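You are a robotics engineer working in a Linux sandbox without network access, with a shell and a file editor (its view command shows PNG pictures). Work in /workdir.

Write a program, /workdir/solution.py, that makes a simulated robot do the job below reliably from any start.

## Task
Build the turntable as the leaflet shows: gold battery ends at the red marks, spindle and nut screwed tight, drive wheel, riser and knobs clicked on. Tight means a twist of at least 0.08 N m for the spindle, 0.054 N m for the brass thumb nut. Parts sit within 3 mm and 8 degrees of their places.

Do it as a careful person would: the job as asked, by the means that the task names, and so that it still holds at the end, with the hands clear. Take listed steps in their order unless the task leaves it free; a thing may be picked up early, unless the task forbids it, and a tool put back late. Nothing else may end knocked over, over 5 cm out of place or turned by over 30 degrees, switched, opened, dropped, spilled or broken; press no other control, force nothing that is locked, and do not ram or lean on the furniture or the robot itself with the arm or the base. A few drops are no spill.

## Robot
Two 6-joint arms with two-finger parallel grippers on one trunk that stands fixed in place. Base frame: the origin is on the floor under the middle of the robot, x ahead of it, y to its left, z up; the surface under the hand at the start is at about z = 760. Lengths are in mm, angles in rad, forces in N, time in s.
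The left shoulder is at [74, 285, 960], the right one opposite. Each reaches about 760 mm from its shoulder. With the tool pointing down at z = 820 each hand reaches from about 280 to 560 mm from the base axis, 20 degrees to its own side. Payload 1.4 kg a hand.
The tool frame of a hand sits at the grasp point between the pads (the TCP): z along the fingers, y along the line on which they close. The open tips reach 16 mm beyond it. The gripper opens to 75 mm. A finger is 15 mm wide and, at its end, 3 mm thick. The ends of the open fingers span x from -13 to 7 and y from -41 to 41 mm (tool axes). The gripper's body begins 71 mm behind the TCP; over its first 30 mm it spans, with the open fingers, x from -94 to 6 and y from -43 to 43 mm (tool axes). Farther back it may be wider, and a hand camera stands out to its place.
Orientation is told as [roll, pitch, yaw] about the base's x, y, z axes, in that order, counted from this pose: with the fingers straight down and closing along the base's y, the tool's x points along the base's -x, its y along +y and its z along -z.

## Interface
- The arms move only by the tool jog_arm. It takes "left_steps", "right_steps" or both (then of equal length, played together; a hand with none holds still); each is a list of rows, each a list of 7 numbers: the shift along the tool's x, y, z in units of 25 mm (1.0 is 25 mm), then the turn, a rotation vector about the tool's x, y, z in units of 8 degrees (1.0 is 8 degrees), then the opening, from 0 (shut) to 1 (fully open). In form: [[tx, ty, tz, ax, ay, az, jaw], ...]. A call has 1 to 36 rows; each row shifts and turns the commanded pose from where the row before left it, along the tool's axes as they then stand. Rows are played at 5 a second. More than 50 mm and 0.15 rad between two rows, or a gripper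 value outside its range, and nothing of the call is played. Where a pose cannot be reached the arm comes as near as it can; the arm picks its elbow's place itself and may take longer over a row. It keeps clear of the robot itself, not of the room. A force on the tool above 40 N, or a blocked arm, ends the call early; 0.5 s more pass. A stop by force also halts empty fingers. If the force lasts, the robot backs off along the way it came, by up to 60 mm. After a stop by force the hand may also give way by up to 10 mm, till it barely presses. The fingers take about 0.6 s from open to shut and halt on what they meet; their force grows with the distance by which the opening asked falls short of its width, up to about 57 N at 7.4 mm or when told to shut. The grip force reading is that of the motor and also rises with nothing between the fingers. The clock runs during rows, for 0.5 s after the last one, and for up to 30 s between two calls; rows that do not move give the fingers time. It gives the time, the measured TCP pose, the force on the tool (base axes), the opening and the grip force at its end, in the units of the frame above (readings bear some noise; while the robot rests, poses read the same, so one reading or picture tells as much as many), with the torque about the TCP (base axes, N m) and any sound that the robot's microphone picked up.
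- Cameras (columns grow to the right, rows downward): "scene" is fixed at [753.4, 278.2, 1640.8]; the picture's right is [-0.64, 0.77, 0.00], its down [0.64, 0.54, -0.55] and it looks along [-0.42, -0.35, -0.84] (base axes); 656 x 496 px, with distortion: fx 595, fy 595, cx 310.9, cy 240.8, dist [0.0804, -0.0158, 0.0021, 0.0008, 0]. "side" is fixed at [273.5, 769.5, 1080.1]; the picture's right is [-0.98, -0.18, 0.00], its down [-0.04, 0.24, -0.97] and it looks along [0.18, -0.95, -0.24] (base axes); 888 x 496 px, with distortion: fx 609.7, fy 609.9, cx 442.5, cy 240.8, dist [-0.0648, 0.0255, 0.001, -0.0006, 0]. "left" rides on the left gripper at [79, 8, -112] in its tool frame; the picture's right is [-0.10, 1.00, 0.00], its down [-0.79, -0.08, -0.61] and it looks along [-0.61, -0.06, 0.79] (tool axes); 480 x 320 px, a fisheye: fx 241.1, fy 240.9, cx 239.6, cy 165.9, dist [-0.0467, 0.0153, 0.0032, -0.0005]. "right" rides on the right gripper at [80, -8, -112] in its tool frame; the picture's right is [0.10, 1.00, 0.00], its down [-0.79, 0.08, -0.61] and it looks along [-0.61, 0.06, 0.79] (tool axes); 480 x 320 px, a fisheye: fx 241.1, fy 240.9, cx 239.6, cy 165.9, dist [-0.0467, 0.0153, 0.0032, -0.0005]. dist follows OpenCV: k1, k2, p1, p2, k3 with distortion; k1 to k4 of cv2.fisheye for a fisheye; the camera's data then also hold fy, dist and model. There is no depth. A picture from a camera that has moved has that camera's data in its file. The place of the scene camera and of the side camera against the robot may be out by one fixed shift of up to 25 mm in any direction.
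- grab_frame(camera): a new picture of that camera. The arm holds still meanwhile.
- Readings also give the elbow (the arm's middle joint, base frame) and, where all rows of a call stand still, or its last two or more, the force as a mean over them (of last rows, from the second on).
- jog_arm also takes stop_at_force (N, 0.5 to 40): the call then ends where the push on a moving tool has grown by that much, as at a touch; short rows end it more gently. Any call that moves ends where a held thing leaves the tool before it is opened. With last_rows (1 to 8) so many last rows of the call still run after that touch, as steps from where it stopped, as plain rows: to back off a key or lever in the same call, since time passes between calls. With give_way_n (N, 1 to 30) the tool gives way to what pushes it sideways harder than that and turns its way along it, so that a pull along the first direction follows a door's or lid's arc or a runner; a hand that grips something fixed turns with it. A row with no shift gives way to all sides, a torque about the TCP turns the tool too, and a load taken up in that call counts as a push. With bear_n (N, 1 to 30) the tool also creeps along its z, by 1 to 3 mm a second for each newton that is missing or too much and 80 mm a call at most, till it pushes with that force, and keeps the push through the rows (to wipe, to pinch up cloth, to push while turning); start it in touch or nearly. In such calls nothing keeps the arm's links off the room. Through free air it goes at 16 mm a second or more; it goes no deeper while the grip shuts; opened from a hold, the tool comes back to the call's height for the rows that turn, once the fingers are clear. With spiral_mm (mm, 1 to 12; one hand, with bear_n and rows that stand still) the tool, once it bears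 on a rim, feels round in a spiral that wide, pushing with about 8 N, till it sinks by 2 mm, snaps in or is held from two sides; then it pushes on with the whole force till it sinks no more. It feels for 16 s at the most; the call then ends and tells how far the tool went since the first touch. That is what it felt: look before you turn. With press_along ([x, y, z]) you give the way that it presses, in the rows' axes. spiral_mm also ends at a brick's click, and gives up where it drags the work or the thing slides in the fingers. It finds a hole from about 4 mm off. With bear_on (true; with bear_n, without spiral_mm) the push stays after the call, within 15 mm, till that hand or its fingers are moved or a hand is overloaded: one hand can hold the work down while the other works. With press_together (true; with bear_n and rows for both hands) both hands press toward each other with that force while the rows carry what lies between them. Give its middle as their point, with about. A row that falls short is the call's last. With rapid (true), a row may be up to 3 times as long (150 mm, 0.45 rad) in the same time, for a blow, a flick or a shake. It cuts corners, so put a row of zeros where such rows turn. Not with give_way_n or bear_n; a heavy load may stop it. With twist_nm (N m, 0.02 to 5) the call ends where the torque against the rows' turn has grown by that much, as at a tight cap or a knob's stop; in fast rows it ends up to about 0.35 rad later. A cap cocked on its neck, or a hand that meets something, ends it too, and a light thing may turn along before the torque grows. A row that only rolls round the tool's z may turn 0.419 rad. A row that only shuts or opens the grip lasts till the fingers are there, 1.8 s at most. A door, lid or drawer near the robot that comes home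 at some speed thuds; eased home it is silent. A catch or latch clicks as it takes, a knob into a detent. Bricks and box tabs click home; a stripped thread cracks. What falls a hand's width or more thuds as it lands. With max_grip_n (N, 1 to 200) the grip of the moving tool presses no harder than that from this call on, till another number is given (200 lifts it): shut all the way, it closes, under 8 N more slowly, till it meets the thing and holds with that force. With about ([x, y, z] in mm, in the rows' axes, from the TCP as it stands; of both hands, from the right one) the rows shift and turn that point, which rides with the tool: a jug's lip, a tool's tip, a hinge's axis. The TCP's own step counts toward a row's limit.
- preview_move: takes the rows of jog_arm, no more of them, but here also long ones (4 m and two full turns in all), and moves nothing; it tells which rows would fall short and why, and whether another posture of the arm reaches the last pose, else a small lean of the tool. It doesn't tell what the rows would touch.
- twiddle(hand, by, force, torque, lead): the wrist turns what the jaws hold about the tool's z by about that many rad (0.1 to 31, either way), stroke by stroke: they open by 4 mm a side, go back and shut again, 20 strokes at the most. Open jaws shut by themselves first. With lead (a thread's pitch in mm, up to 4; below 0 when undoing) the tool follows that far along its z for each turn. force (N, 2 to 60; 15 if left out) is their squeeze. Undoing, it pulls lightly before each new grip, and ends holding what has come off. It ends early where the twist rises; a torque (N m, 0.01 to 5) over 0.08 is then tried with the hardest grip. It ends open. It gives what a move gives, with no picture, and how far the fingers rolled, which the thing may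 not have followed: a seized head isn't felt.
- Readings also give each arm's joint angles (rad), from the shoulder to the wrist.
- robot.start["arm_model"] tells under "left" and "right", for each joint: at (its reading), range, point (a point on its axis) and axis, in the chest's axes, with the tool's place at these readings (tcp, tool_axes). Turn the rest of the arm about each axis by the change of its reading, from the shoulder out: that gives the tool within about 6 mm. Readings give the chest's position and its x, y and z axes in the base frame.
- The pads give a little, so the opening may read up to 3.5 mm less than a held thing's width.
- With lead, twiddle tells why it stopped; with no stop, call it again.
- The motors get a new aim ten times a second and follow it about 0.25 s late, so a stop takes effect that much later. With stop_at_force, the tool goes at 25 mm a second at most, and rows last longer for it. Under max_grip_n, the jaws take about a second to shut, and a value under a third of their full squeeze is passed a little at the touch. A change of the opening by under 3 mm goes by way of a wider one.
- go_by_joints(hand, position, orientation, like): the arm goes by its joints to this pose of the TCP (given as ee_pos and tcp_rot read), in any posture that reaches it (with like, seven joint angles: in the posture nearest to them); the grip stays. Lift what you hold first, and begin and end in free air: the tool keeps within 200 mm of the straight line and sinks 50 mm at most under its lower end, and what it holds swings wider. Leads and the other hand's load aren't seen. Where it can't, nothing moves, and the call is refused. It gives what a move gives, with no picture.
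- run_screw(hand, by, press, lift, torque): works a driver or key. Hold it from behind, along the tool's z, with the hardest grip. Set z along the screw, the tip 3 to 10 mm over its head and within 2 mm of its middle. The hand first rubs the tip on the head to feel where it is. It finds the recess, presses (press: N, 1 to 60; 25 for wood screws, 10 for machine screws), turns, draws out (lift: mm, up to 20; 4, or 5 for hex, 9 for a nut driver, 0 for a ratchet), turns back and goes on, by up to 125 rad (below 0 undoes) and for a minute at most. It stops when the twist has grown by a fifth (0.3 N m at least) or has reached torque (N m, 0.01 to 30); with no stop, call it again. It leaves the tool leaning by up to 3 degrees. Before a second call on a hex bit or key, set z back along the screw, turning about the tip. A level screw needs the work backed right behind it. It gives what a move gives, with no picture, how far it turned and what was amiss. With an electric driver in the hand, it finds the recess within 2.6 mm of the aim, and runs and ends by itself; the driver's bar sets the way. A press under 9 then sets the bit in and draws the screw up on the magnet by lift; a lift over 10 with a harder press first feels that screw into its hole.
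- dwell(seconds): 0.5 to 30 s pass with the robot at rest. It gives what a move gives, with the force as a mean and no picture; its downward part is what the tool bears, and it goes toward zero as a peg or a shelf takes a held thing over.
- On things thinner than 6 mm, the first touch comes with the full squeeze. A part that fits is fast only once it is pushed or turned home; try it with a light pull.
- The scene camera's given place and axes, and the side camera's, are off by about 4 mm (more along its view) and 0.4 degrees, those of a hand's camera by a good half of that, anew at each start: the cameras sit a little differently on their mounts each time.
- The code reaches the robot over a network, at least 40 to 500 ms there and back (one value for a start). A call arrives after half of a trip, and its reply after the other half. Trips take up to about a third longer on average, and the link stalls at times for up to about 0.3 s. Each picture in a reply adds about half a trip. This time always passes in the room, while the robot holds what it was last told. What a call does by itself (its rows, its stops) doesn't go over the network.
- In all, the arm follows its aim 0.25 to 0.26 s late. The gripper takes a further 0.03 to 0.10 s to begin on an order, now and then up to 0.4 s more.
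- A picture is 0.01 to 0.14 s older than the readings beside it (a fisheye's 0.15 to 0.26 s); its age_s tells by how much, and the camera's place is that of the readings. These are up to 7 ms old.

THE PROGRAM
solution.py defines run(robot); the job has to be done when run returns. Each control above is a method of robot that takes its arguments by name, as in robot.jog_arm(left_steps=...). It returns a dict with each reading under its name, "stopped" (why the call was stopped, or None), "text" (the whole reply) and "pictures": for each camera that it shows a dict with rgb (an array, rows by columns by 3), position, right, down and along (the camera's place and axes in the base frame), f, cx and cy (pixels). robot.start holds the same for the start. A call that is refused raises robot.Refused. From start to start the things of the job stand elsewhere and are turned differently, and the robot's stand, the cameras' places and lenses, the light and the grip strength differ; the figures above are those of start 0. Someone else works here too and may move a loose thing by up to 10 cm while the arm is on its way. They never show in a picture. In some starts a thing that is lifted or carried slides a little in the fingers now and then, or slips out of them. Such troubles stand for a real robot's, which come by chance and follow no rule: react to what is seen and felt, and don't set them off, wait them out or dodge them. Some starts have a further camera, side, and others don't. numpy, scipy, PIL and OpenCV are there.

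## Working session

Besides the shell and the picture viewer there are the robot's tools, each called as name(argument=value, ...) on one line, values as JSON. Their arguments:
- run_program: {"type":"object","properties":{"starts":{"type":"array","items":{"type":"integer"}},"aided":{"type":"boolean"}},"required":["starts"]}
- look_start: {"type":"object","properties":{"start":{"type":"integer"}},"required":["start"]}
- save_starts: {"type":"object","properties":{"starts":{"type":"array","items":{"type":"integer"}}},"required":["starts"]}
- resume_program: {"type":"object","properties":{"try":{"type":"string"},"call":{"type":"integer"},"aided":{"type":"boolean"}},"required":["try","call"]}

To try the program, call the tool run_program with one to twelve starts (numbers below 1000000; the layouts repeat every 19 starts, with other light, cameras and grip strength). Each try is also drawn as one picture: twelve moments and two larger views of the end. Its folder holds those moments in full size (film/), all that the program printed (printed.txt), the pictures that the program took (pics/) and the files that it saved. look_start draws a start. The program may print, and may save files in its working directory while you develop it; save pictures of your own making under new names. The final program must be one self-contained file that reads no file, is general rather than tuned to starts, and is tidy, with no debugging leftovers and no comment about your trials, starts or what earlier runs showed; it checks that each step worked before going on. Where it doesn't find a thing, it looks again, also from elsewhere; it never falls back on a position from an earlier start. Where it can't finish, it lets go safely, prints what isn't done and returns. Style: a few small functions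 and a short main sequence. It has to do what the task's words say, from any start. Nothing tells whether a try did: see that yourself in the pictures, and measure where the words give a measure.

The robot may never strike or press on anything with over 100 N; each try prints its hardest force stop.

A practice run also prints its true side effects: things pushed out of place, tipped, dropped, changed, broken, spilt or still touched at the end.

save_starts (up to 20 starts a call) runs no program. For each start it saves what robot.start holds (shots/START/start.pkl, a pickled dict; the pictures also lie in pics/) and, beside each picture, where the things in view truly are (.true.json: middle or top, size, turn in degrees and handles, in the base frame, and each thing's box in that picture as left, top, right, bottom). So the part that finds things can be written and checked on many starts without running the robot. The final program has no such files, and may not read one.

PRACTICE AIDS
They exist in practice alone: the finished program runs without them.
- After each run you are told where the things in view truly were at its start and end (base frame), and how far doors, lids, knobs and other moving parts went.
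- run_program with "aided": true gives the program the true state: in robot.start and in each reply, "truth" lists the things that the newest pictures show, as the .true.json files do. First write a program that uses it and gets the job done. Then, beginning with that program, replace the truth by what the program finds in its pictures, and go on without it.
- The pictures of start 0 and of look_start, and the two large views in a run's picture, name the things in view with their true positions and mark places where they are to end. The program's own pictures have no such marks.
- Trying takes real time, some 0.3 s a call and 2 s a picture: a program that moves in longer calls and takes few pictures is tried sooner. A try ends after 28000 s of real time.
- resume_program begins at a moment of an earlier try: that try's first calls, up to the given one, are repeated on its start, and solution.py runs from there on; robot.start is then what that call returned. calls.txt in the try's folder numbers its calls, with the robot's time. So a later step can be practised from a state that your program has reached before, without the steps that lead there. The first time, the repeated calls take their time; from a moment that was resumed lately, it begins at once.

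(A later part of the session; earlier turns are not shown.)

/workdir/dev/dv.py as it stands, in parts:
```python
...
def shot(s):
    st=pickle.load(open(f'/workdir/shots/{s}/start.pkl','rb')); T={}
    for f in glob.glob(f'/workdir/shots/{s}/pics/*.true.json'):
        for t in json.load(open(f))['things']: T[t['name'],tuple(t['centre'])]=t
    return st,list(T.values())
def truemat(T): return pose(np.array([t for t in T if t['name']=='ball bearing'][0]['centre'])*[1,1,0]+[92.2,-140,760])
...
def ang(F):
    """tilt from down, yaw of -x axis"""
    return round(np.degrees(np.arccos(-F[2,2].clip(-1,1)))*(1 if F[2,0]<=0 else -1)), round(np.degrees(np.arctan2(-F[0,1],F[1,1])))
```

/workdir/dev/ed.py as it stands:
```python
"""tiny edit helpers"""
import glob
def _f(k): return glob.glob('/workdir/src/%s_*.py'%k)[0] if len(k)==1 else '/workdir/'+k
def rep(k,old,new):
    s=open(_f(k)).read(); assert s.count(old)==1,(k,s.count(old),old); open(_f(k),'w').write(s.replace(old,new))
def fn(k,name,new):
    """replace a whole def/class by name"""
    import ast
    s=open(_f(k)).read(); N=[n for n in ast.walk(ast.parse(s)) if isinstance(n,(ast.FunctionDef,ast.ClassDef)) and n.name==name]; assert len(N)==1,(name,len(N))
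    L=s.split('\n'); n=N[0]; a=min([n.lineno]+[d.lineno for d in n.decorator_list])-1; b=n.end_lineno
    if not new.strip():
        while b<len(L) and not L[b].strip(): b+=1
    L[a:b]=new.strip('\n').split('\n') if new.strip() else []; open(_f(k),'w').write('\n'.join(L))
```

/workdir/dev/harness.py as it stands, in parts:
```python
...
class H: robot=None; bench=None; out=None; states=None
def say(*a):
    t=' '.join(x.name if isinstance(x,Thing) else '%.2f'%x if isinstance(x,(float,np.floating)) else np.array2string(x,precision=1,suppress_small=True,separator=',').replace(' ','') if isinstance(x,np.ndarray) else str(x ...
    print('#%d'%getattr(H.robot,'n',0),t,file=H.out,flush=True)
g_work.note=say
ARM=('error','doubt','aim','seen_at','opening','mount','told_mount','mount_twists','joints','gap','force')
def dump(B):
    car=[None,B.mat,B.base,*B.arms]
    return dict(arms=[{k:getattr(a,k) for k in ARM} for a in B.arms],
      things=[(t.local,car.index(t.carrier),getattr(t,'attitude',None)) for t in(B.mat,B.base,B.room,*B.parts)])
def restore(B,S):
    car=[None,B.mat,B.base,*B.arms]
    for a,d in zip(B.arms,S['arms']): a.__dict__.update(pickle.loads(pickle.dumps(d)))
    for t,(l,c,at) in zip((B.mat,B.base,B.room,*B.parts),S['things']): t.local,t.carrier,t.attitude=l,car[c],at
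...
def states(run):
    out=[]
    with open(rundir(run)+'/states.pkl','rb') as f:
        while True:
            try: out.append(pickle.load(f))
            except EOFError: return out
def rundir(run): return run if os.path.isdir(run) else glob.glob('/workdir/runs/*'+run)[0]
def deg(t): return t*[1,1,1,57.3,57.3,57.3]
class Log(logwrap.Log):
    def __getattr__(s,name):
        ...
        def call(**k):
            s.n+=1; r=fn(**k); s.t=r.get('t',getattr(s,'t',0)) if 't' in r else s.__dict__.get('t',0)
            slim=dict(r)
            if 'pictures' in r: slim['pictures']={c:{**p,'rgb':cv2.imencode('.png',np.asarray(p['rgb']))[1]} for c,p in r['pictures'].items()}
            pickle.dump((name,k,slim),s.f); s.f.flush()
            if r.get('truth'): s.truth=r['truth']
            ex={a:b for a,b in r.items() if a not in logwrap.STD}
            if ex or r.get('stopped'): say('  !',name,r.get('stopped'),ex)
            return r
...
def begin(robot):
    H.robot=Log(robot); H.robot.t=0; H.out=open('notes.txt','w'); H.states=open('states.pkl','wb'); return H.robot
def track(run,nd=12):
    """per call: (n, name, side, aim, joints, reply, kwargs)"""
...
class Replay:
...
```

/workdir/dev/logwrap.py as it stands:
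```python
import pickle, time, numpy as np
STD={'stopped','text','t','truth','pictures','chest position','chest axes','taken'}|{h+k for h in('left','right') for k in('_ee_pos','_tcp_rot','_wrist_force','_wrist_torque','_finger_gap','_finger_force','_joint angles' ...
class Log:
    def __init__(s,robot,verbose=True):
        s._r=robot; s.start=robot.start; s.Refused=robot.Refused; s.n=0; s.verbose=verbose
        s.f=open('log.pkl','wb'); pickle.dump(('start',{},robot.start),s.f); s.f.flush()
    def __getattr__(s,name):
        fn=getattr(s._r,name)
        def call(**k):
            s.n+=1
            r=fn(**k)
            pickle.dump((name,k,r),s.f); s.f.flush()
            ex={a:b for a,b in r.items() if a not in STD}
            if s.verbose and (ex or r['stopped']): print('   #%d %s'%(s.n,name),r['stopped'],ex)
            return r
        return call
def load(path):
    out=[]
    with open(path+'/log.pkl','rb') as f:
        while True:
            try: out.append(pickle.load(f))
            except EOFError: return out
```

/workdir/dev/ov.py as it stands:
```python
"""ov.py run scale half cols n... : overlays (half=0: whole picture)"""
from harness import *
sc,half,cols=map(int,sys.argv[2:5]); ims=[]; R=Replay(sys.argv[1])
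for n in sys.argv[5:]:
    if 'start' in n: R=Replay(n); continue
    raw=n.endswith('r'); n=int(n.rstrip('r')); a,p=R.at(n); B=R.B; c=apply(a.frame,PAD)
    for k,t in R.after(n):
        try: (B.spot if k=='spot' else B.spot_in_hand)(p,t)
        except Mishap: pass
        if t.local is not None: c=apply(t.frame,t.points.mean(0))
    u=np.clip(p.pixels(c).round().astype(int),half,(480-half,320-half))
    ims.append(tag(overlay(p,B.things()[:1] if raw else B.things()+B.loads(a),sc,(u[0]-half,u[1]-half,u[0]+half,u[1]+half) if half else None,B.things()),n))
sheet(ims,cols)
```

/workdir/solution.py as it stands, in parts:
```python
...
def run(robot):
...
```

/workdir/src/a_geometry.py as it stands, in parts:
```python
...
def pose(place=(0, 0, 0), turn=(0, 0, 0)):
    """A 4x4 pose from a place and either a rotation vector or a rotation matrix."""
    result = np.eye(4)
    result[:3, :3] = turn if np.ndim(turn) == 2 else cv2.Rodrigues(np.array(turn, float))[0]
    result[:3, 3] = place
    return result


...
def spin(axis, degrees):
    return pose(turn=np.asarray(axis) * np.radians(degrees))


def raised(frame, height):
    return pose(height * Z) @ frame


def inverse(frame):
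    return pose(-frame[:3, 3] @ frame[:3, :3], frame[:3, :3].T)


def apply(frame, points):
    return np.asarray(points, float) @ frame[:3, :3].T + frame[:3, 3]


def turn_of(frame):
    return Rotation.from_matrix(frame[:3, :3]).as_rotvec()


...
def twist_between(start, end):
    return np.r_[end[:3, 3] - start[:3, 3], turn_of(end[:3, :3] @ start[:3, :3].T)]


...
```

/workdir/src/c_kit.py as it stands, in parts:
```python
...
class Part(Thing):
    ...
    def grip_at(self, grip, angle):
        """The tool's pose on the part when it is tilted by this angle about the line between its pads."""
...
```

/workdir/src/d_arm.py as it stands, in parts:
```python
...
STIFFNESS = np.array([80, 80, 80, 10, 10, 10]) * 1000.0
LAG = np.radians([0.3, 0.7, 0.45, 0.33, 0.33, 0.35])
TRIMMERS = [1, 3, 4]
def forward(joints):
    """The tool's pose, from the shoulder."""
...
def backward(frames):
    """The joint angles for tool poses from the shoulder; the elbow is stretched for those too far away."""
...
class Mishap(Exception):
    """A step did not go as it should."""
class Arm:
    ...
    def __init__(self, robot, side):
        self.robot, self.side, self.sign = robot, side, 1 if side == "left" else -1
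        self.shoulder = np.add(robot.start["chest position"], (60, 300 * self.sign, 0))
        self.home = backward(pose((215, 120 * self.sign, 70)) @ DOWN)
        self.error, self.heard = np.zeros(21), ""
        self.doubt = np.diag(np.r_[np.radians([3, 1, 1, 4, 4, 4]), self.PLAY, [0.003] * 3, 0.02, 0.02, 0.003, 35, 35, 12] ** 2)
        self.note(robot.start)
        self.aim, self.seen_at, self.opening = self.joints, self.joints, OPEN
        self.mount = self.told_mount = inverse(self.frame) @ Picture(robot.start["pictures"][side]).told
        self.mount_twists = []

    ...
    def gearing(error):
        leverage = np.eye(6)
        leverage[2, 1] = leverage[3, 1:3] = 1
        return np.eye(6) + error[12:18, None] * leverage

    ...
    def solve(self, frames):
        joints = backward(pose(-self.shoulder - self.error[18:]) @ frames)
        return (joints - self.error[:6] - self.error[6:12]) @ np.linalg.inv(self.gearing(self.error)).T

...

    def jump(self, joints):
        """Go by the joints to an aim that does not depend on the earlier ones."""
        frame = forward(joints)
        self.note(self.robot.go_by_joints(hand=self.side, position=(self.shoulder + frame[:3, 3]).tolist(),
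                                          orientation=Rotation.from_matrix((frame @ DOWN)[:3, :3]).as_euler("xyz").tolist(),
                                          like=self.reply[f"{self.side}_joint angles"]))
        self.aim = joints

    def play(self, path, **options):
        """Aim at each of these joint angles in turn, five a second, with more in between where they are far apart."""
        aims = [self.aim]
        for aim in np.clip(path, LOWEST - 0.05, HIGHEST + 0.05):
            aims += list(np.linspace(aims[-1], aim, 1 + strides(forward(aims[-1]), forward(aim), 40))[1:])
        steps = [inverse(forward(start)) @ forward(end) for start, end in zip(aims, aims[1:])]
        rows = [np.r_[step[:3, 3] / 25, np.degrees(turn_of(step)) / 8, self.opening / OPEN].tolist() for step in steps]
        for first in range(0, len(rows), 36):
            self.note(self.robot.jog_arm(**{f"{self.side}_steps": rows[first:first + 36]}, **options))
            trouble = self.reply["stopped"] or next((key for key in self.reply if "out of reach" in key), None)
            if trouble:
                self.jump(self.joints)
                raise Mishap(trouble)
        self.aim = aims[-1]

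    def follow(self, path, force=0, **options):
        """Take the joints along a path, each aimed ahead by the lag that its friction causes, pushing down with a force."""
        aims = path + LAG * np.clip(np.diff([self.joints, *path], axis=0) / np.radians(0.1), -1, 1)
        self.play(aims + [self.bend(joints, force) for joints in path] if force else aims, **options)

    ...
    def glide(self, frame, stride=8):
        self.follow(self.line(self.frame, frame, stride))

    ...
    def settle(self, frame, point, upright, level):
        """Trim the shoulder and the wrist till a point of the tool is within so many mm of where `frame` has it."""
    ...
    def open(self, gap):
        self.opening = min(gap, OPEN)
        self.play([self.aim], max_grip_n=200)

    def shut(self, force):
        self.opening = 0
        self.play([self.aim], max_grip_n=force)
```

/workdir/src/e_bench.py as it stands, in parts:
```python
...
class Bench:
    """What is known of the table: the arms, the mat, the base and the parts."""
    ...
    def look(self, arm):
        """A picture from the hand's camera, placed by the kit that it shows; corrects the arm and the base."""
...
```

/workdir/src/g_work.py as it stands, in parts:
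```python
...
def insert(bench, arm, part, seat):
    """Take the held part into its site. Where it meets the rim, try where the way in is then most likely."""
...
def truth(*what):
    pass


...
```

```bash
cd /workdir/dev && cat > t31.py <<'E'
from harness import *
from scipy.optimize import least_squares
def lastdir(r,w):
    s=np.zeros(6)
    for (a0,q0),(a1,q1) in zip(r['hist'],r['hist'][1:]): s=np.clip(s+(q1-q0)/np.radians(w),-1,1)
    return s
def feats(r,kind):
    q=r['q']; F=[]
    if 'b' in kind: F.append(lastdir(r,.1))
    if 'd' in kind: F.append(np.clip((r['aim']-q)/LAG,-1.5,1.5))
    if 'g' in kind: F.append(np.sin([q[0],q[1],q[1]+q[2],q[1]+q[2]+q[3],q[4],q[5]])**2)
    if 's' in kind: F+= [np.sin(q),np.cos(q)]
    return np.array(F).reshape(-1,6)
for run in('012_start0','012_start2','012_start12'):
  for side in('left','right'):
    R=[r for r in pickle.load(open('/tmp/fix_%s.pkl'%run,'rb')) if r['side']==side and r['N']>800 and r['share']>.55 and (r['opening']>0 or r['load']) and not(310<r['n']<540 and r['n']%5) and not(700<r['n']<930 and r['n']%4)]
    if len(R)<25: continue
    for kind in('','b','d','s','sb'):
        Fs=[feats(r,kind) for r in R]; nf=len(Fs[0])
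        def tool(r,F,x):
            e=np.r_[x[:6],np.zeros(6),x[6:15]]; return pose(r['sh']+e[18:])@pose(turn=np.r_[x[21:23],0])@forward(Arm.gearing(e)@r['q']+e[:6]+(F*x[23:].reshape(-1,6)).sum(0))
        def res(x,raw=False):
            o=[]
            for r,F in zip(R,Fs):
                t=twist_between(tool(r,F,x)@pose(PAD),r['cam']@inverse(R[-1]['mount']@pose(x[15:18],x[18:21]))@pose(PAD)); o.append(t)
            o=np.array(o)
            if raw: return o
            return np.r_[(o/[.5,.5,.5,.003,.003,.003]).ravel(),x/np.r_[[.06]*6,[.02]*6,[35]*3,[1]*3,[.005]*5,[.02]*(6*nf)]]
        e=R[-1]['err']; s=least_squares(res,np.r_[e[:6],e[12:],np.zeros(8+6*nf)],max_nfev=6)
        print(run,side,len(R),kind,'rms',deg(res(s.x,1).std(0)),np.degrees(s.x[-6:]) if kind[-1:] in('b','d') else '')
E
python t31.py
```

```text
012_start0 right 48  rms [0.6  0.63 0.67 0.1  0.16 0.12] 
012_start0 right 48 b rms [0.54 0.5  0.54 0.08 0.15 0.12] [-0.09 -0.05 -0.   -0.01 -0.02 -0.01]
012_start0 right 48 d rms [0.53 0.55 0.45 0.09 0.15 0.11] [-0.11 -0.05 -0.   -0.02 -0.03 -0.01]
012_start0 right 48 s rms [0.57 0.61 0.61 0.09 0.14 0.12] 
012_start0 right 48 sb rms [0.51 0.49 0.5  0.08 0.13 0.12] [-0.39 -0.51  0.63  0.93 -0.32 -0.02]
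012_start2 left 55  rms [0.63 0.77 0.79 0.12 0.27 0.18] 
012_start2 left 55 b rms [0.56 0.44 0.71 0.11 0.27 0.12] [-0.14 -0.   -0.04 -0.01 -0.02  0.  ]
012_start2 left 55 d rms [0.59 0.56 0.53 0.11 0.26 0.13] [-0.14 -0.08 -0.03 -0.03 -0.02 -0.02]
012_start2 left 55 s rms [0.6  0.74 0.7  0.12 0.22 0.16] 
012_start2 left 55 sb rms [0.55 0.43 0.59 0.12 0.23 0.12] [-0.28  1.66  0.15  1.16 -0.21  0.03]
012_start12 left 72  rms [0.56 0.82 0.71 0.11 0.21 0.16] 
012_start12 left 72 b rms [0.5  0.6  0.63 0.11 0.21 0.13] [-0.14 -0.04 -0.05 -0.05 -0.03 -0.06]
012_start12 left 72 d rms [0.48 0.58 0.45 0.11 0.21 0.13] [-0.18 -0.09 -0.   -0.02 -0.02 -0.03]
012_start12 left 72 s rms [0.53 0.8  0.68 0.12 0.19 0.16] 
012_start12 left 72 sb rms [0.45 0.57 0.61 0.11 0.19 0.12] [ 0.1  -0.01  0.04  1.98  0.2  -0.01]
```

```bash
cd /workdir/dev && cat > t32.py <<'E'
from harness import *
from scipy.optimize import least_squares
def grav(q,com=(-36,0,-95)):
    F=np.eye(4); O=[];A=[];P=[]
    for axis,link,a in zip(AXES,LINKS,q):
        F=F@pose(turn=axis*a); O.append(F[:3,3].copy()); A.append(F[:3,:3]@axis); P.append(F[:3,3]+F[:3,:3]@link*.5); F[:3,3]+=F[:3,:3]@link
    P[5]=apply(F@DOWN,com); M=[0,1.24,.85,.46,.35,.75]
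    return np.array([sum(M[k]*9.81*np.cross(A[i],P[k]-O[i])[2] for k in range(i,6)) for i in range(6)])/1000
def feats(r,kind):
    q=r['q']; F=[]; t=(r['aim']-q)*STIFFNESS/1000; g=grav(q)
    for k in kind.split():
        if k=='l': F.append(t/STIFFNESS*1000*10)
        if k=='g': F.append(g/STIFFNESS*1000*10)
        if k=='T': F.append((g+t)/STIFFNESS*1000*10)
        if k[0]=='h': F.append(np.tanh((g+t)/float(k[1:])/[1,1,1,.3,.3,.3])/5)
        if k[0]=='j': F.append(np.tanh((g+t)/float(k[1:]))*np.eye(6)[0]/5)
    return np.array(F).reshape(-1,6)
for kind in sys.argv[1:]:
 for run in('012_start0','012_start2','012_start12'):
  for side in('left','right'):
        R=[r for r in pickle.load(open('/tmp/fix_%s.pkl'%run,'rb')) if r['side']==side and r['N']>800 and r['share']>.55 and (r['opening']>0 or r['load']) and not(310<r['n']<540 and r['n']%5) and not(700<r['n']<930 and r['n']%4)]
        if len(R)<25: continue
        Fs=[feats(r,kind) for r in R]; nf=len(Fs[0])
        def tool(r,F,x):
            e=np.r_[x[:6],np.zeros(6),x[6:15]]; return pose(r['sh']+e[18:])@pose(turn=np.r_[x[21:23],0])@forward(Arm.gearing(e)@r['q']+e[:6]+(F*x[23:].reshape(-1,6)).sum(0))
        def res(x,raw=False):
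            o=np.array([twist_between(tool(r,F,x)@pose(PAD),r['cam']@inverse(R[-1]['mount']@pose(x[15:18],x[18:21]))@pose(PAD)) for r,F in zip(R,Fs)])
            if raw: return o
            return np.r_[(o/[.5,.5,.5,.003,.003,.003]).ravel(),x/np.r_[[.06]*6,[.02 if 'S' in kind else 1e-5]*6,[35]*3,[2 if 'M' in kind else .01]*3,[.01 if 'M' in kind else 1e-5]*3,[.005 if 'B' in kind else 1e-5]*2,[.02]*(6*nf)]]
        e=R[-1]['err']; s=least_squares(res,np.r_[e[:6],0*e[12:18],e[18:],np.zeros(8+6*nf)],max_nfev=5,x_scale='jac')
        print(run[4:],kind,'rms',deg(res(s.x,1).std(0)),*(s.x[23:].reshape(-1,6)*10),deg(s.x[15:21]) if 'M' in kind else '',np.degrees(s.x[21:23]) if 'B' in kind else '')
E
(python t32.py 'S l j.05' 'S l j.2' 'S l j.6' 'T j.2' > /tmp/o1 & python t32.py 'l g j.2' 'T h.2' 'T h.2 M' 'T h.2 M S B' >/tmp/o2; wait); cat /tmp/o1 /tmp/o2
```

```text
start0 S l j.05 rms [0.62 0.7  0.58 0.15 0.2  0.13] [-0.33 -0.08 -0.02 -0.05 -0.14 -0.04] [-0.02  0.    0.    0.    0.    0.  ]  
start2 S l j.05 rms [0.75 0.62 0.71 0.22 0.3  0.13] [-0.3  -0.08 -0.04 -0.05  0.06 -0.03] [-0.02  0.    0.    0.    0.    0.  ]  
start12 S l j.05 rms [0.5  0.61 0.71 0.22 0.22 0.15] [-0.4  -0.09  0.   -0.03 -0.09 -0.03] [-0.03  0.    0.    0.    0.    0.  ]  
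start0 S l j.2 rms [0.63 0.69 0.58 0.15 0.2  0.13] [-0.13 -0.08 -0.02 -0.05 -0.15 -0.04] [-0.08  0.    0.    0.    0.    0.  ]  
start2 S l j.2 rms [0.75 0.61 0.71 0.22 0.3  0.13] [-0.14 -0.08 -0.04 -0.05  0.06 -0.03] [-0.07  0.    0.    0.    0.    0.  ]  
start12 S l j.2 rms [0.5  0.61 0.71 0.22 0.22 0.15] [-0.26 -0.09  0.   -0.03 -0.1  -0.02] [-0.07  0.    0.    0.    0.    0.  ]  
start0 S l j.6 rms [0.63 0.7  0.59 0.15 0.2  0.13] [-0.03 -0.08 -0.02 -0.05 -0.15 -0.04] [-0.19  0.    0.    0.    0.    0.  ]  
start2 S l j.6 rms [0.75 0.61 0.71 0.22 0.3  0.13] [ 0.01 -0.08 -0.04 -0.05  0.05 -0.03] [-0.18  0.    0.    0.    0.    0.  ]  
start12 S l j.6 rms [0.5  0.61 0.71 0.22 0.22 0.15] [-0.09 -0.09  0.   -0.03 -0.1  -0.02] [-0.2  0.   0.   0.   0.   0. ]  
start0 T j.2 rms [0.59 0.84 0.66 0.14 0.2  0.15] [-0.28 -0.09 -0.04 -0.06 -0.14 -0.1 ] [-0.06  0.    0.    0.    0.    0.  ]  
start2 T j.2 rms [0.75 0.6  0.72 0.23 0.31 0.16] [-0.15 -0.09 -0.05 -0.07 -0.02 -0.21] [-0.08  0.    0.    0.    0.    0.  ]  
start12 T j.2 rms [0.54 0.63 0.71 0.23 0.24 0.16] [-0.22 -0.1  -0.06 -0.18 -0.12 -0.12] [-0.1  0.   0.   0.   0.   0. ]  
start0 l g j.2 rms [0.57 0.8  0.61 0.14 0.22 0.15] [-0.25 -0.07 -0.03 -0.07 -0.17 -0.1 ] [-0.   -0.16  0.16 -0.08 -0.08 -0.03] [-0.07  0.    0.    0.    0.    0.  ]  
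start2 l g j.2 rms [0.75 0.59 0.73 0.23 0.3  0.16] [-0.15 -0.08 -0.04 -0.06 -0.03 -0.2 ] [-0.   -0.09 -0.13 -0.05 -0.02 -0.06] [-0.07  0.    0.    0.    0.    0.  ]  
start12 l g j.2 rms [0.51 0.62 0.72 0.23 0.24 0.16] [-0.22 -0.09  0.   -0.03 -0.14 -0.1 ] [-0.   -0.1  -0.1  -0.17 -0.11 -0.24] [-0.1  0.   0.   0.   0.   0. ]  
start0 T h.2 rms [0.6  0.83 0.67 0.14 0.19 0.14] [-0.28 -0.09 -0.04 -0.05 -0.25 -0.01] [-0.07  0.   -0.   -0.04  0.06 -0.05]  
start2 T h.2 rms [0.71 0.6  0.72 0.23 0.31 0.16] [-0.14 -0.09 -0.07 -0.04  0.02 -0.14] [-0.08  0.   -0.   -0.05 -0.04 -0.04]  
start12 T h.2 rms [0.52 0.65 0.7  0.23 0.23 0.16] [-0.19 -0.11 -0.05 -0.14 -0.05 -0.02] [-0.1   0.   -0.   -0.06 -0.05 -0.06]  
start0 T h.2 M rms [0.51 0.77 0.68 0.12 0.15 0.14] [-0.15 -0.09 -0.04 -0.04 -0.22 -0.02] [-0.08  0.   -0.   -0.08  0.07 -0.04] [0.38 0.83 0.32 0.14 0.07 0.01] 
start2 T h.2 M rms [0.49 0.57 0.7  0.16 0.26 0.16] [-0.05 -0.1  -0.05  0.    0.12 -0.11] [-0.13  0.   -0.   -0.06 -0.06 -0.04] [-0.11  3.03 -1.69  0.25 -0.02  0.05] 
start12 T h.2 M rms [0.48 0.66 0.7  0.16 0.23 0.16] [-0.15 -0.12 -0.05 -0.14 -0.09 -0.01] [-0.12  0.   -0.   -0.06 -0.04 -0.05] [ 0.27  0.22  0.32  0.09 -0.1  -0.26] 
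start0 T h.2 M S B rms [0.48 0.51 0.44 0.09 0.14 0.11] [-0.04 -0.06 -0.02 -0.01 -0.1   0.03] [-0.09  0.    0.   -0.1  -0.   -0.04] [ 0.12  1.32 -0.05  0.27  0.09  0.05] [-0.16 -0.5 ]
start2 T h.2 M S B rms [0.51 0.56 0.57 0.11 0.25 0.13] [-0.06 -0.1  -0.05 -0.06  0.15 -0.02] [-0.12  0.   -0.   -0.03 -0.1  -0.02] [-0.08  2.68 -1.33  0.26 -0.01  0.08] [-0.02 -0.59]
start12 T h.2 M S B rms [0.48 0.59 0.46 0.11 0.21 0.13] [-0.18 -0.12  0.   -0.04 -0.02 -0.06] [-0.1   0.   -0.   -0.07 -0.02 -0.01] [ 0.33 -0.16  0.9   0.13 -0.07 -0.19] [ 0.21 -0.54]
```

```bash
cd /workdir/dev && python - <<'E'
from ed import *
rep('d','LAG = np.radians([0.3, 0.7, 0.45, 0.33, 0.33, 0.35])','''LAG = np.radians([0.44, 0.76, 0.47, 0.35, 0.38, 0.4])
BACKLASH, WINDUP = np.radians([0.12, 0, 0, 0, 0.04, 0.04]), np.array([0.1, 0.09, 0.04, 0.05, 0.05, 0.05])''')
fn('d','note','''
    def note(self, reply, aim=None):
        """Take in the readings. They come from the motors, which lead the joints where they pull toward an aim."""
        turn = Rotation.from_euler("xyz", reply[f"{self.side}_tcp_rot"]).as_matrix()
        motors = backward(pose(reply[f"{self.side}_ee_pos"] - self.shoulder, turn) @ DOWN)
        self.aim = motors if aim is None else aim
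        self.joints = motors - WINDUP * (self.aim - motors) - BACKLASH * np.tanh((self.aim - motors) / np.radians(0.18))
        self.gap, self.reply = reply[f"{self.side}_finger_gap"], reply
        self.heard += str(reply.get("heard", ""))
''')
rep('d','self.aim, self.seen_at, self.opening = self.joints, self.joints, OPEN','self.seen_at, self.opening = self.joints, OPEN')
fn('d','jump','''
    def jump(self, joints):
        """Go by the joints to an aim that does not depend on the earlier ones."""
        frame = pose(self.shoulder) @ forward(joints) @ DOWN
        self.note(self.robot.go_by_joints(hand=self.side, position=frame[:3, 3].tolist(),
                                          orientation=Rotation.from_matrix(frame[:3, :3]).as_euler("xyz").tolist(),
                                          like=self.reply[f"{self.side}_joint angles"]), joints)
''')
rep('d','''            self.note(self.robot.jog_arm(**{f"{self.side}_steps": rows[first:first + 36]}, **options))
''','''            reply = self.robot.jog_arm(**{f"{self.side}_steps": rows[first:first + 36]}, **options)
            trouble = reply["stopped"] or next((key for key in reply if "out of reach" in key), None)
            self.note(reply, None if trouble else aims[-1])
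''')
rep('d','''            trouble = self.reply["stopped"] or next((key for key in self.reply if "out of reach" in key), None)
''','')
rep('d','''                raise Mishap(trouble)
        self.aim = aims[-1]
''','''                raise Mishap(trouble)
''')
rep('dev/harness.py',"'joints','gap','force')","'joints','gap')")
rep('dev/harness.py',"if ex or r.get('stopped'): say('  !',name,r.get('stopped'),ex)","if ex: say('  !',*(('%s: %s'%x).replace('; the commanded pose is now the measured one','').replace(', approached as far as the arm can','') for x in ex.items()))")
open('harness.py','a').write('''
def first(run):
    with open(rundir(run)+'/log.pkl','rb') as f: return pickle.load(f)[2]
def resume(robot,run,n):
    """bench as it was after call n of an earlier run"""
    robot=begin(robot); now=robot.start; robot.start=first(run); robot.n=n; B=Bench(robot,np.eye(4))
    restore(B,[x for x in states(run) if x[0]==n][-1][3]); H.M=truemat(shot(int(run.split('start')[1])%19)[1])
    for a in B.arms:
        if a.side+'_joint angles' in now: a.reply=now
    robot.f=open('log.pkl','wb'); pickle.dump(('start',{},robot.start),robot.f)
    for i in range(n): pickle.dump(('skip',{},{}),robot.f)
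    return robot,B
''')
E
python - <<'E'
from harness import *
print([(x[0],x[1]) for x in states('012_start0') if 360<x[0]<392 or 750<x[0]<790])
T=track('012_start12'); print(T[940][5]['left_ee_pos'],T[940][5]['left_tcp_rot'],T[940][5]['left_elbow'],len(T[940][6]['left_steps']),T[940][5]['right_ee_pos']); print(T[940][5]['text'][:700])
print([a['error'][18:] for a in states('012_start12')[-1][3]['arms']])
E
cd ..; cat > solution.py <<'E'
import sys; sys.path.insert(0,'/workdir/dev')
from harness import *
def run(robot):
    robot,B=resume(robot,'012_start0',376); a=B.arms[1]; p=B.parts[9]; B.look(a)
    hold=p.grip_at(14,15); seat=pose(20*Z)
    tool=lambda y:B.base.frame@seat@spin(Z,y)@hold
    a.open(36); y=ang(a.frame)[1]; say(y)
    a.follow(a.solve(np.array([raised(tool(v),24) for v in np.linspace(y,70,10)]))); y=70
    for grip,push in((10,0),(25,0),(25,8),(57,25)):
        a.glide(tool(y)); B.look(a); a.settle(tool(y),PAD,1,1); a.shut(grip); say('PUSH',push)
        for i in range(8):
            y-=1.5; a.follow(a.solve(np.array([tool(y)]*3)),push)
            say(np.degrees(a.aim-a.joints),a.reply['right_wrist_torque'][2],a.gap,a.reply['right_finger_force'],a.reply['right_mean force'])
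        B.look(a); g_work.truth(B,a,p); a.open(36)
E
```

```text
[(364, 'lookr'), (370, 'lookr'), (376, 'lookr'), (385, 'lookr'), (391, 'lookr'), (756, 'lookl'), (761, 'lookl'), (767, 'lookl'), (774, 'lookl'), (781, 'lookl'), (787, 'lookl'), (788, 'spot'), (788, 'plan')]
[174.7, -98.2, 825.4] [-0.085, 0.031, -0.037] [132.0, 129.9, 1165.9] 16 [280.6, -423.5, 1029.0]
t: 2094.0
left_ee_pos: [174.7, -98.2, 825.4]
left_tcp_rot: [-0.085, 0.031, -0.037]
left_wrist_force: [0.6, 2.4, 0.1]
left_wrist_torque: [-0.01, 0.04, -0.01]
left_finger_gap: 30.2
left_finger_force: 0.1
left_joint angles: [1.168, 0.674, 0.0, 1.559, 0.846, 1.506, 1.134]
left_elbow: [132.0, 129.9, 1165.9]
left hand out of reach, approached as far as the arm can: row 15 (row 15: the arm would meet the robot's body; short by 12.0 mm and 0.017 rad)
right_ee_pos: [280.6, -423.5, 1029.0]
right_tcp_rot: [-0.014, -0.033, -0.002]
right_wrist_force: [-0.2, 0.4, -0.8]
right_wrist_torque: [0.01, 0.02, 0.03]
right_finger_gap: 48.0
right_finger_force: 0.0
right_joint angles: [-0.436, 0.059, 0.0, 1.564, 1.48
[array([23.02,  1.53, -4.41]), array([-11.74,  -1.46,   3.73])]
```

resume_program(try="012_start0", call=376, aided=true)

```text
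start 0: the program crashed; ended at 704 s after 9 calls; force stops 0; side effects: turn spindle is still touched; picture: runs/013_start0/film.png
truly, at the start (base frame, mm): roller middle [532.0, -142.0, 783.0], turned -90.0 degrees; roller middle [532.0, -198.0, 783.0], turned -90.0 degrees; roller middle [532.0, -254.0, 783.0], turned -90.0 degrees; roller middle [532.0, -310.0, 783.0], turned -90.0 degrees; battery middle [378.0, -141.0, 779.0], turned -90.0 degrees; battery middle [378.0, -193.0, 779.0], turned -90.0 degrees; circuit board middle [456.0, -312.0, 784.0], turned -90.0 degrees; motor middle [492.0, -431.0, 772.0], turned -37.0 degrees; ball bearing middle [358.0, 140.0, 780.0], turned -90.0 degrees; turntable platter middle [480.0, 210.0, 782.0], turned -90.0 degrees; spacer washer middle [358.0, 195.0, 779.0], turned -90.0 degrees; drive wheel middle [458.0, -197.0, 774.0], turned -90.0 degrees; spindle middle [411.0, -262.0, 799.0], turned -171.0 degrees; brass thumb nut middle [317.0, 164.0, 766.0], turned -115.0 degrees; display riser middle [334.0, 288.0, 786.0], turned 95.0 degrees; control knob middle [378.0, -250.0, 776.0], turned -90.0 degrees
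truly, at the end (base frame, mm): roller middle [508.0, 40.0, 797.0], turned -45.0 degrees; roller middle [426.0, 41.0, 797.0], turned -135.0 degrees; roller middle [508.0, -41.0, 797.0], turned -135.0 degrees; roller middle [426.0, -42.0, 797.0], turned -45.0 degrees; battery middle [467.0, 36.0, 786.0], turned 90.0 degrees; battery middle [467.0, -36.0, 786.0], turned -91.0 degrees; circuit board middle [416.0, -1.0, 793.0], turned -90.0 degrees; motor middle [527.0, 0.0, 791.0], turned 33.0 degrees; ball bearing middle [358.0, 140.0, 780.0], turned -90.0 degrees; turntable platter middle [480.0, 210.0, 782.0], turned -90.0 degrees; spacer washer middle [358.0, 195.0, 779.0], turned -90.0 degrees; drive wheel middle [527.0, 0.0, 801.0], turned -79.0 degrees; spindle middle [467.0, 0.0, 810.0], turned 152.0 degrees; brass thumb nut middle [317.0, 164.0, 766.0], turned -115.0 degrees; display riser middle [334.0, 288.0, 786.0], turned 95.0 degrees; control knob middle [378.0, -250.0, 776.0], turned -90.0 degrees
Traceback (most recent call last):
  File "solution.py", line 13, in run
    say(np.degrees(a.aim-a.joints),a.reply['right_wrist_torque'][2],a.gap,a.reply['right_finger_force'],a.reply['right_mean force'])
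                                                                                                        ~~~~~~~^^^^^^^^^^^^^^^^^^^^
KeyError: 'right_mean force'
```

```bash
cd /workdir; cat runs/013*/notes.txt
```

```text
#377   look r 0.78 1790 [0.2,-0.1,0.,0.1,0.,-0.1] base [-0.3,-0.1,-0.2]
#378 130
#381   look r 0.74 1674 [-0.2,-1.1,-1.3,-0.2,0.2,0.1] base [-0.5,-0.3,-0.1]
#383   settle 2 [0.6,-0.5,-0.1]
#384   shut 19.50 6.60 [-1.3,1.3,1.1,-0.,0.3,0.3]
#384 PUSH 0
```

```bash
cd /workdir && sed -i "s/a.reply\['right_mean force'\]/a.reply['right_wrist_force']/" solution.py
```

```text
(no output)
```

resume_program(try="012_start0", call=376, aided=true)

```text
start 0: the program ran to its end; ended at 783 s after 72 calls; force stops 0; side effects: turn base is still touched; picture: runs/014_start0/film.png
truly, at the start (base frame, mm): roller middle [532.0, -142.0, 783.0], turned -90.0 degrees; roller middle [532.0, -198.0, 783.0], turned -90.0 degrees; roller middle [532.0, -254.0, 783.0], turned -90.0 degrees; roller middle [532.0, -310.0, 783.0], turned -90.0 degrees; battery middle [378.0, -141.0, 779.0], turned -90.0 degrees; battery middle [378.0, -193.0, 779.0], turned -90.0 degrees; circuit board middle [456.0, -312.0, 784.0], turned -90.0 degrees; motor middle [492.0, -431.0, 772.0], turned -37.0 degrees; ball bearing middle [358.0, 140.0, 780.0], turned -90.0 degrees; turntable platter middle [480.0, 210.0, 782.0], turned -90.0 degrees; spacer washer middle [358.0, 195.0, 779.0], turned -90.0 degrees; drive wheel middle [458.0, -197.0, 774.0], turned -90.0 degrees; spindle middle [411.0, -262.0, 799.0], turned -171.0 degrees; brass thumb nut middle [317.0, 164.0, 766.0], turned -115.0 degrees; display riser middle [334.0, 288.0, 786.0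], turned 95.0 degrees; control knob middle [378.0, -250.0, 776.0], turned -90.0 degrees
truly, at the end (base frame, mm): roller middle [509.0, 38.0, 797.0], turned -47.0 degrees; roller middle [427.0, 42.0, 797.0], turned -137.0 degrees; roller middle [506.0, -44.0, 797.0], turned -137.0 degrees; roller middle [424.0, -41.0, 797.0], turned -47.0 degrees; battery middle [468.0, 35.0, 786.0], turned 88.0 degrees; battery middle [465.0, -37.0, 786.0], turned -93.0 degrees; circuit board middle [415.0, 1.0, 793.0], turned -92.0 degrees; motor middle [526.0, -4.0, 791.0], turned 31.0 degrees; ball bearing middle [358.0, 140.0, 780.0], turned -90.0 degrees; turntable platter middle [480.0, 210.0, 782.0], turned -90.0 degrees; spacer washer middle [358.0, 195.0, 779.0], turned -90.0 degrees; drive wheel middle [526.0, -4.0, 801.0], turned -81.0 degrees; spindle middle [467.0, -1.0, 810.0], turned 146.0 degrees; brass thumb nut middle [317.0, 164.0, 766.0], turned -115.0 degrees; display riser middle [334.0, 288.0, 786.0], turned 95.0 degrees; control knob middle [378.0, -250.0, 776.0], turned -90.0 degrees
```

```bash
cd /workdir; cat runs/014*/notes.txt
```

```text
#377   look r 0.77 1789 [0.2,-0.1,0.,0.,0.,-0.] base [-0.3,-0.1,-0.2]
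#378 130
#381   look r 0.73 1662 [-0.1,-1.3,-0.5,-0.2,0.2,-0.1] base [-0.9,-0.1,-0.2]
#383   settle 2 [0.1,-0.3,-0.2]
#384   shut 19.80 7.90 [-0.,-0.7,-2.9,0.,0.1,-0.5]
#384 PUSH 0
#385 [0.1,-0.4,-0.1,0.2,-0.2,-0.5] -0.05 19.50 7.00 [2.6, 1.5, 0.5]
#386 [0.1,-0.5,0.1,-0.,-0.2,-0.4] 0.01 19.50 6.50 [2.1, 1.7, 0.9]
#387 [0.1,-0.4,-0.1,0.2,-0.3,-0.2] -0.08 19.10 10.80 [-0.1, -0.1, -1.0]
#388 [0.1,-0.2,-0.3,0.4,-0.2,-0.2] -0.06 18.80 10.00 [2.6, 1.8, 1.2]
#389 [0.1,-0.1,-0.7,0.6,-0.,-0.3] -0.02 18.80 8.80 [-2.2, -0.4, -1.8]
#390 [0.,-0.3,-0.3,0.1,-0.2,-0.8] 0.09 18.80 8.60 [-1.7, -1.2, -2.2]
#391 [-0.,-0.2,-0.3,0.2,-0.3,-1.1] 0.15 18.80 8.90 [1.7, 1.2, 0.2]
#392 [-0.,-0.1,-0.4,0.3,-0.4,-1.2] 0.09 18.80 9.30 [1.8, 0.9, 0.5]
#393   look r 0.74 1798 [0.5,-0.8,-0.1,0.,0.1,-0.1] base [-0.9,-0.2,-0.3]
#393   TRUTH [1.1,0.2,0.] 151.00 0 [780.0, 840.0]
#396   look r 0.72 1837 [-0.1,0.7,0.1,0.1,-0.1,0.1] base [-0.8,0.,-0.2]
#400   settle 4 [0.1,-0.9,-0.2]
#401   shut 18.80 21.30 [-2.1,-1.,-3.4,-0.9,0.4,0.1]
#401 PUSH 0
#402 [-0.2,-0.3,-0.4,-0.2,0.5,-1.1] 0.15 18.80 21.90 [0.1, -0.8, -2.0]
#403 [-0.1,-0.1,-0.6,0.,0.2,-1.4] 0.15 18.80 21.40 [-0.5, -1.0, -1.7]
#404 [-0.2,-0.3,-0.3,-0.3,0.,-2.1] 0.22 18.80 22.00 [-1.3, -1.9, -3.3]
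#405 [-0.1,-0.4,-0.,-0.6,-0.1,-2.3] 0.25 18.80 21.40 [1.6, 0.9, 0.0]
#406 [-0.,-0.3,-0.3,-0.3,-0.3,-2.6] 0.31 18.80 22.50 [2.6, 0.9, 1.3]
#407 [-0.,-0.3,-0.2,-0.4,-0.3,-2.8] 0.31 19.10 23.10 [1.9, 0.3, -0.4]
#408 [0.,-0.4,-0.1,-0.5,-0.3,-2.5] 0.28 19.10 24.80 [2.6, 0.8, 0.3]
#409 [-0.,-0.4,-0.,-0.6,-0.3,-2.6] 0.31 19.10 25.00 [0.8, 0.0, -0.6]
#410   look r 0.77 1891 [0.3,0.,-0.,-0.,-0.,0.1] base [-1.1,-0.6,-2.5]
#410   TRUTH [0.3,-0.4,0.] 146.00 0 [780.0, 840.0]
#413   look r 0.74 1955 [-0.2,-0.3,0.2,-0.,0.1,-0.1] base [-1.1,-0.6,-2.5]
#417   settle 4 [-0.,0.9,-0.7]
#418   shut 20.10 21.90 [0.5,0.8,0.6,0.2,-0.2,0.]
#418 PUSH 8
#419 [0.1,2.9,1.3,1.6,-0.3,-1.2] 0.17 20.10 22.00 [-0.3, -0.3, 7.3]
#420 [0.2,2.8,1.6,1.4,-0.6,-2.2] 0.20 20.10 22.50 [-1.0, -2.0, 6.8]
#421 [-0.,2.8,1.6,1.4,-0.5,-2.4] 0.25 20.10 22.60 [0.4, -0.3, 7.0]
#422 [-0.1,2.8,1.6,1.5,-0.5,-2.5] 0.27 20.10 24.00 [-0.3, -1.5, 7.0]
#423 [-0.1,2.7,1.7,1.4,-0.5,-2.4] 0.25 20.50 24.60 [0.1, -0.7, 7.4]
#424 [-0.,2.7,1.6,1.5,-0.5,-2.5] 0.29 20.50 25.30 [1.7, -0.4, 8.3]
#425 [-0.,2.8,1.5,1.6,-0.4,-2.3] 0.23 20.50 25.30 [0.9, 0.2, 7.3]
#426 [0.1,2.8,1.5,1.6,-0.5,-2.2] 0.20 20.50 26.50 [1.5, 0.3, 6.2]
#427   look r 0.73 1948 [-0.9,0.6,-0.8,-0.2,-0.,-0.] base [-1.1,-0.7,-2.5]
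#427   TRUTH [1.3,-0.3,0.] 146.00 0 [780.0, 840.0]
#430   look r 0.72 1941 [1.2,0.1,1.5,0.2,-0.2,-0.] base [-1.,-0.9,-2.5]
#437   settle 7 [1.2,-0.4,4.2]
#438   shut 20.50 56.80 [-0.6,0.8,-0.7,0.1,0.2,-0.1]
#438 PUSH 25
#439 [0.,9.,5.4,2.6,-0.5,-1.3] 0.09 20.50 56.70 [-1.9, -0.8, 23.6]
#440 [-0.,9.,5.1,2.7,-0.7,-2.5] 0.28 20.50 57.20 [0.2, -0.1, 23.4]
#441 [-0.,9.,5.4,2.6,-1.,-3.8] 0.47 20.50 57.30 [-0.4, -1.5, 23.0]
#442 [-0.,9.2,4.7,3.1,-1.2,-4.3] 0.58 20.50 56.80 [0.4, 0.6, 23.8]
#443 [-0.1,9.2,4.7,3.1,-1.1,-4.3] 0.55 20.50 56.60 [0.4, -0.2, 23.6]
#444 [0.,9.,5.2,2.7,-1.1,-4.2] 0.49 20.50 57.20 [0.4, -0.6, 23.6]
#445 [-0.1,9.3,4.6,3.2,-1.1,-4.] 0.52 20.50 56.90 [0.6, 1.1, 23.9]
#446 [-0.3,9.,5.1,2.7,-0.9,-3.2] 0.30 20.50 57.10 [-0.4, -1.3, 23.2]
#447   look r 0.72 1855 [2.2,-2.6,-1.4,-0.2,-0.1,-0.3] base [-0.8,-1.1,-2.5]
#447   TRUTH [1.,0.1,0.] 146.00 0 [780.0, 840.0]
```

```bash
cd /workdir
cat > solution.py <<'E'
import sys; sys.path.insert(0,'/workdir/dev')
from harness import *
def run(robot):
    raw=robot; robot=begin(robot); A=[Arm(robot,s) for s in('left','right')]
    for a in A: a.jump(a.home)
    def pv(a,F):
        st=inverse(pose(a.shoulder)@forward(a.aim))@F
        r=raw.preview_move(**{a.side+'_steps':[np.r_[st[:3,3]/25,np.degrees(turn_of(st))/8,31/75].tolist()]}); return r
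    a=A[0]; a.open(31); a.jump(a.solve(pose((260,0,800))@DOWN))
    print(pv(a,pose((240,0,790))@DOWN)); print(pv(a,pose((165,0,790))@DOWN))
    for y,yaw,tilt,z in((0,0,0,768),(0,0,0,800),(0,0,0,900),(0,0,-20,768),(0,0,-40,768),(0,0,10,768),(0,-45,0,768),(0,-90,0,768),(150,0,0,768),(300,0,0,768),(300,0,-25,768),(440,0,0,768),(440,0,-25,768)):
        F=lambda x:pose((x,y,z))@spin(Z,yaw)@spin(Y,180-tilt)@pose(-PAD)
        a.jump(a.solve(raised(F(250),max(0,860-z))))
        lo,hi=130,258
        while hi-lo>2:
            m=(lo+hi)/2; t=pv(a,F(m))['text']
            if 'short by' in t or 'meet' in t: lo=m; why=t
            else: hi=m
        say(y,yaw,tilt,z,hi,why[:150].replace('\n',' '))
E
cd dev; python - <<'E'
from harness import *
R=Replay('012_start12'); restore(R.B,[x for x in R.S if x[0]==939][-1][3]); a=R.B.arms[0]; a.note(R.L[940][2]); print(a.frame[:3,3],np.degrees(a.error[:6]))
E
```

```text
[193.81 -75.13 820.76] [ 0.06  0.57 -0.22  5.92 -1.03  1.36]
```

run_program(starts=[12], aided=true)

```text
start 12: the program crashed; ended at 15 s after 35 calls; force stops 0; side effects: none; picture: runs/015_start12/film.png
truly, at the start (base frame, mm): roller middle [432.0, 8.0, 783.0], turned -90.0 degrees; roller middle [432.0, -48.0, 783.0], turned -90.0 degrees; roller middle [432.0, -104.0, 783.0], turned -90.0 degrees; roller middle [432.0, -160.0, 783.0], turned -90.0 degrees; battery middle [278.0, 9.0, 779.0], turned -90.0 degrees; battery middle [278.0, -43.0, 779.0], turned -90.0 degrees; circuit board middle [356.0, -162.0, 784.0], turned -90.0 degrees; motor middle [193.0, 136.0, 772.0], turned -86.0 degrees; ball bearing middle [258.0, 290.0, 780.0], turned -90.0 degrees; turntable platter middle [380.0, 360.0, 782.0], turned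 -90.0 degrees; spacer washer middle [258.0, 345.0, 779.0], turned -90.0 degrees; drive wheel middle [380.0, -59.0, 774.0], turned -59.0 degrees; spindle middle [327.0, -129.0, 799.0], turned -14.0 degrees; brass thumb nut middle [185.0, 442.0, 766.0], turned 69.0 degrees; display riser middle [327.0, 550.0, 777.0], turned 29.0 degrees; control knob middle [184.0, -80.0, 767.0], turned -48.0 degrees
truly, at the end (base frame, mm): roller middle [432.0, 8.0, 783.0], turned -90.0 degrees; roller middle [432.0, -48.0, 783.0], turned -90.0 degrees; roller middle [432.0, -104.0, 783.0], turned -90.0 degrees; roller middle [432.0, -160.0, 783.0], turned -90.0 degrees; battery middle [278.0, 9.0, 779.0], turned -90.0 degrees; battery middle [278.0, -43.0, 779.0], turned -90.0 degrees; circuit board middle [356.0, -162.0, 784.0], turned -90.0 degrees; motor middle [193.0, 136.0, 772.0], turned -86.0 degrees; ball bearing middle [258.0, 290.0, 780.0], turned -90.0 degrees; turntable platter middle [380.0, 360.0, 782.0], turned -90.0 degrees; spacer washer middle [258.0, 345.0, 779.0], turned -90.0 degrees; drive wheel middle [380.0, -59.0, 774.0], turned -59.0 degrees; spindle middle [327.0, -129.0, 799.0], turned -14.0 degrees; brass thumb nut middle [185.0, 442.0, 766.0], turned 69.0 degrees; display riser middle [327.0, 550.0, 777.0], turned 29.0 degrees; control knob middle [184.0, -80.0, 767.0], turned -48.0 degrees
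22.0, 7.0], 'yaw': -90.0, 'tilt': 0, 'foot_top_z': [777.0, 784.0]}, {'name': 'turntable platter', 'centre': [380.0, 360.0, 782.0], 'size': [158.0, 158.0, 26.0], 'yaw': -90.0, 'tilt': 0, 'foot_top_z': [769.0, 795.0]}, {'name': 'spacer washer', 'centre': [258.0, 345.0, 779.0], 'size': [20.0, 20.0, 4.0], 'yaw': -90.0, 'tilt': 0, 'foot_top_z': [777.0, 781.0]}, {'name': 'drive wheel', 'centre': [380.0, -59.0, 774.0], 'size': [30.0, 30.0, 10.0], 'yaw': -59.0, 'tilt': 0, 'foot_top_z': [769.0, 779.0]}, {'name': 'spindle', 'centre': [327.0, -129.0, 799.0], 'size': [19.0, 22.0, 60.0], 'yaw': -14.0, 'tilt': 0, 'foot_top_z': [769.0, 829.0]}, {'name': 'brass thumb nut', 'centre': [185.0, 442.0, 766.0], 'size': [24.0, 24.0, 12.0], 'yaw': 69.0, 'tilt': 0, 'foot_top_z': [760.0, 772.0]}, {'name': 'display riser', 'centre': [327.0, 550.0, 777.0], 'size': [49.0, 49.0, 35.0], 'yaw': 29.0, 'tilt': 0, 'foot_top_z': [760.0, 795.0]}, {'name': 'control knob', 'centre': [184.0, -80.0, 767.0], 'size': [19.0, 19.0, 15.0], 'yaw': -48.0, 'tilt': 0, 'foot_top_z': [760.0, 775.0]}], 'pictures': {}}
Traceback (most recent call last):
  File "solution.py", line 13, in run
    a.jump(a.solve(raised(F(250),max(0,860-z))))
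    ~~~~~~^^^^^^^^^^^^^^^^^^^^^^^^^^^^^^^^^^^^^^
  File "/workdir/src/d_arm.py", line 166, in jump
    self.note(self.robot.go_by_joints(hand=self.side, position=frame[:3, 3].tolist(),
              ~~~~~~~~~~~~~~~~~~~~~~~^^^^^^^^^^^^^^^^^^^^^^^^^^^^^^^^^^^^^^^^^^^^^^^^
  File "/workdir/dev/harness.py", line 37, in call
    s.n+=1; r=fn(**k); s.t=r.get('t',getattr(s,'t',0)) if 't' in r else s.__dict__.get('t',0)
              ~~^^^^^
Refused: it found no way there; nothing moved
```

```bash
cd /workdir; cat runs/015*/notes.txt
```

```text
#5 0 0 0 768 170.00 left hand would fall short: row 1 (row 1: the arm would meet the robot's body; short by 4.0 mm and 0.0 rad; no clear posture reaches the last pose fro
#6 0 0 0 800 170.00 left hand would fall short: row 1 (row 1: the arm would meet the robot's body; short by 4.0 mm and 0.0 rad; no clear posture reaches the last pose fro
#7 0 0 0 900 132.00 left hand would fall short: row 1 (row 1: the arm would meet the robot's body; short by 4.0 mm and 0.0 rad; no clear posture reaches the last pose fro
#8 0 0 -20 768 160.00 left hand would fall short: row 1 (row 1: the arm would meet the robot's body; short by 8.0 mm and 0.0 rad; no clear posture reaches the last pose fro
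```

```bash
cd /workdir/dev && cat > shares.py <<'E'
import sys,re,glob,collections
D=collections.defaultdict(list)
for f in sorted(sum((glob.glob('/workdir/runs/%s*/notes.txt'%a) for a in sys.argv[1:]),[])):
    name=None; last=None
    for l in open(f):
        w=l.split()
        if len(w)<3: continue
        if w[1]=='PLAN': name=w[2]; D[name].append('|'+f.split('start')[1].split('/')[0]+':')
        if w[1]=='spot' or (w[1]=='inhand' and last!='inhand'): D[name].append(w[1][0]+w[2][1:4].replace('.00','1')+(w[0] if float(w[2])<.55 else ''))
        if w[1] in('spot','inhand'): last=w[1]
for k,v in D.items(): print(k,*v)
E
python shares.py 012
```

```text
roller |0: s.91 s.89 i.84 s.77 |0: s.92 s.81 i.87 s.85 |0: s.88 s.90 i.83 s.92 |0: s.79 s.80 i.74 s.64 |12: s.94 s.87 i.93 s.93 |12: s.84 s.85 i.88 s.80 |12: s.92 s.84 i.98 s.82 |12: s.90 s.59 i.86 s.72 |2: s.93 s.79 i.91 s.84 |2: s.86 s.85 i.84 s.88 |2: s.82 s.83 i.82 s.90 |2: s.86 s.85 i.68 s.63
battery |0: s.78 s.95 i.78 s.87 |0: s.85 s.56 i.91 s.70 |0: s.83 s.84 i.99 s.91 |12: s.86 s.92 i.81 s.87 |12: s.90 s.87 i1 s.76 |12: s.37#157 s.36#160 i.23#163 |2: s.96 s.96 i1 s1 |2: s.88 s.91 i1 s.76 |2: s.94 s.85 i.91 s.86
board |0: s.78 s.68 i.75 s.74 |12: s.81 s.93 i.89 |2: s.92 s.92 i.89 s.75
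motor |0: s.55 s.66 i.57 s.71 |12: s.40#291 s.06#296 i.35#299 s.88 |2: s.58 s.50#247 i.77 s.86
wheel |0: s.97 s.98 i1 s.86 |12: s1 s.79 i.76 s.93 |2: s.95 s.96 i.98 s.96
spindle |0: s.68 s.62 i.61 s.79 |12: s.76 s.72 i.70 s.84 |2: s.85 s.79 i.67 s.85
bearing |0: s.91 s.49#555 i.80 s.74 |12: s.81 s.78 i.75 s.62 |2: s.83 s.81 i.83 s.76
platter |0: s.90 s.94 i.74 s.73 |12: s.84 s.93 i.93 s.39#649 |2: s.88 s.97 i.94 s.79
washer |0: s.89 s.62 i.64 s.80 |12: s.99 s.62 i.64 s.94 |2: s.97 s.81 i.60 s.83
nut |0: s.90 s.90 i.85 s.84 |12: s.82 s.60 i.66 s.79 |2: s.79 s.62 i.91 s.59
knob |0: s.17#791 s.35#797 i.91 s.58 |12: |2: s.26#790 s.38#795 i1 s.82
riser |0: s.99 s.93 i.92 s1 |12: s1 s.95 i.93 s1 |2: s1 s.94 i.98 s.98
```

```bash
cd /workdir/dev && python ov.py 012_start12 3 50 6 157 163 291 296 299 649 012_start0 555 791r 797 813 661 786 012_start2 247 790r 795 814 595 630 2>&1 | grep -v "look\|spot\|inhand"
```

```text
Traceback (most recent call last):
  File "/workdir/dev/ov.py", line 6, in <module>
    raw=n.endswith('r'); n=int(n.rstrip('r')); a,p=R.at(n); B=R.B; c=apply(a.frame,PAD)
                                                   ~~~~^^^
  File "/workdir/dev/harness.py", line 112, in at
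IndexError: list index out of range
```

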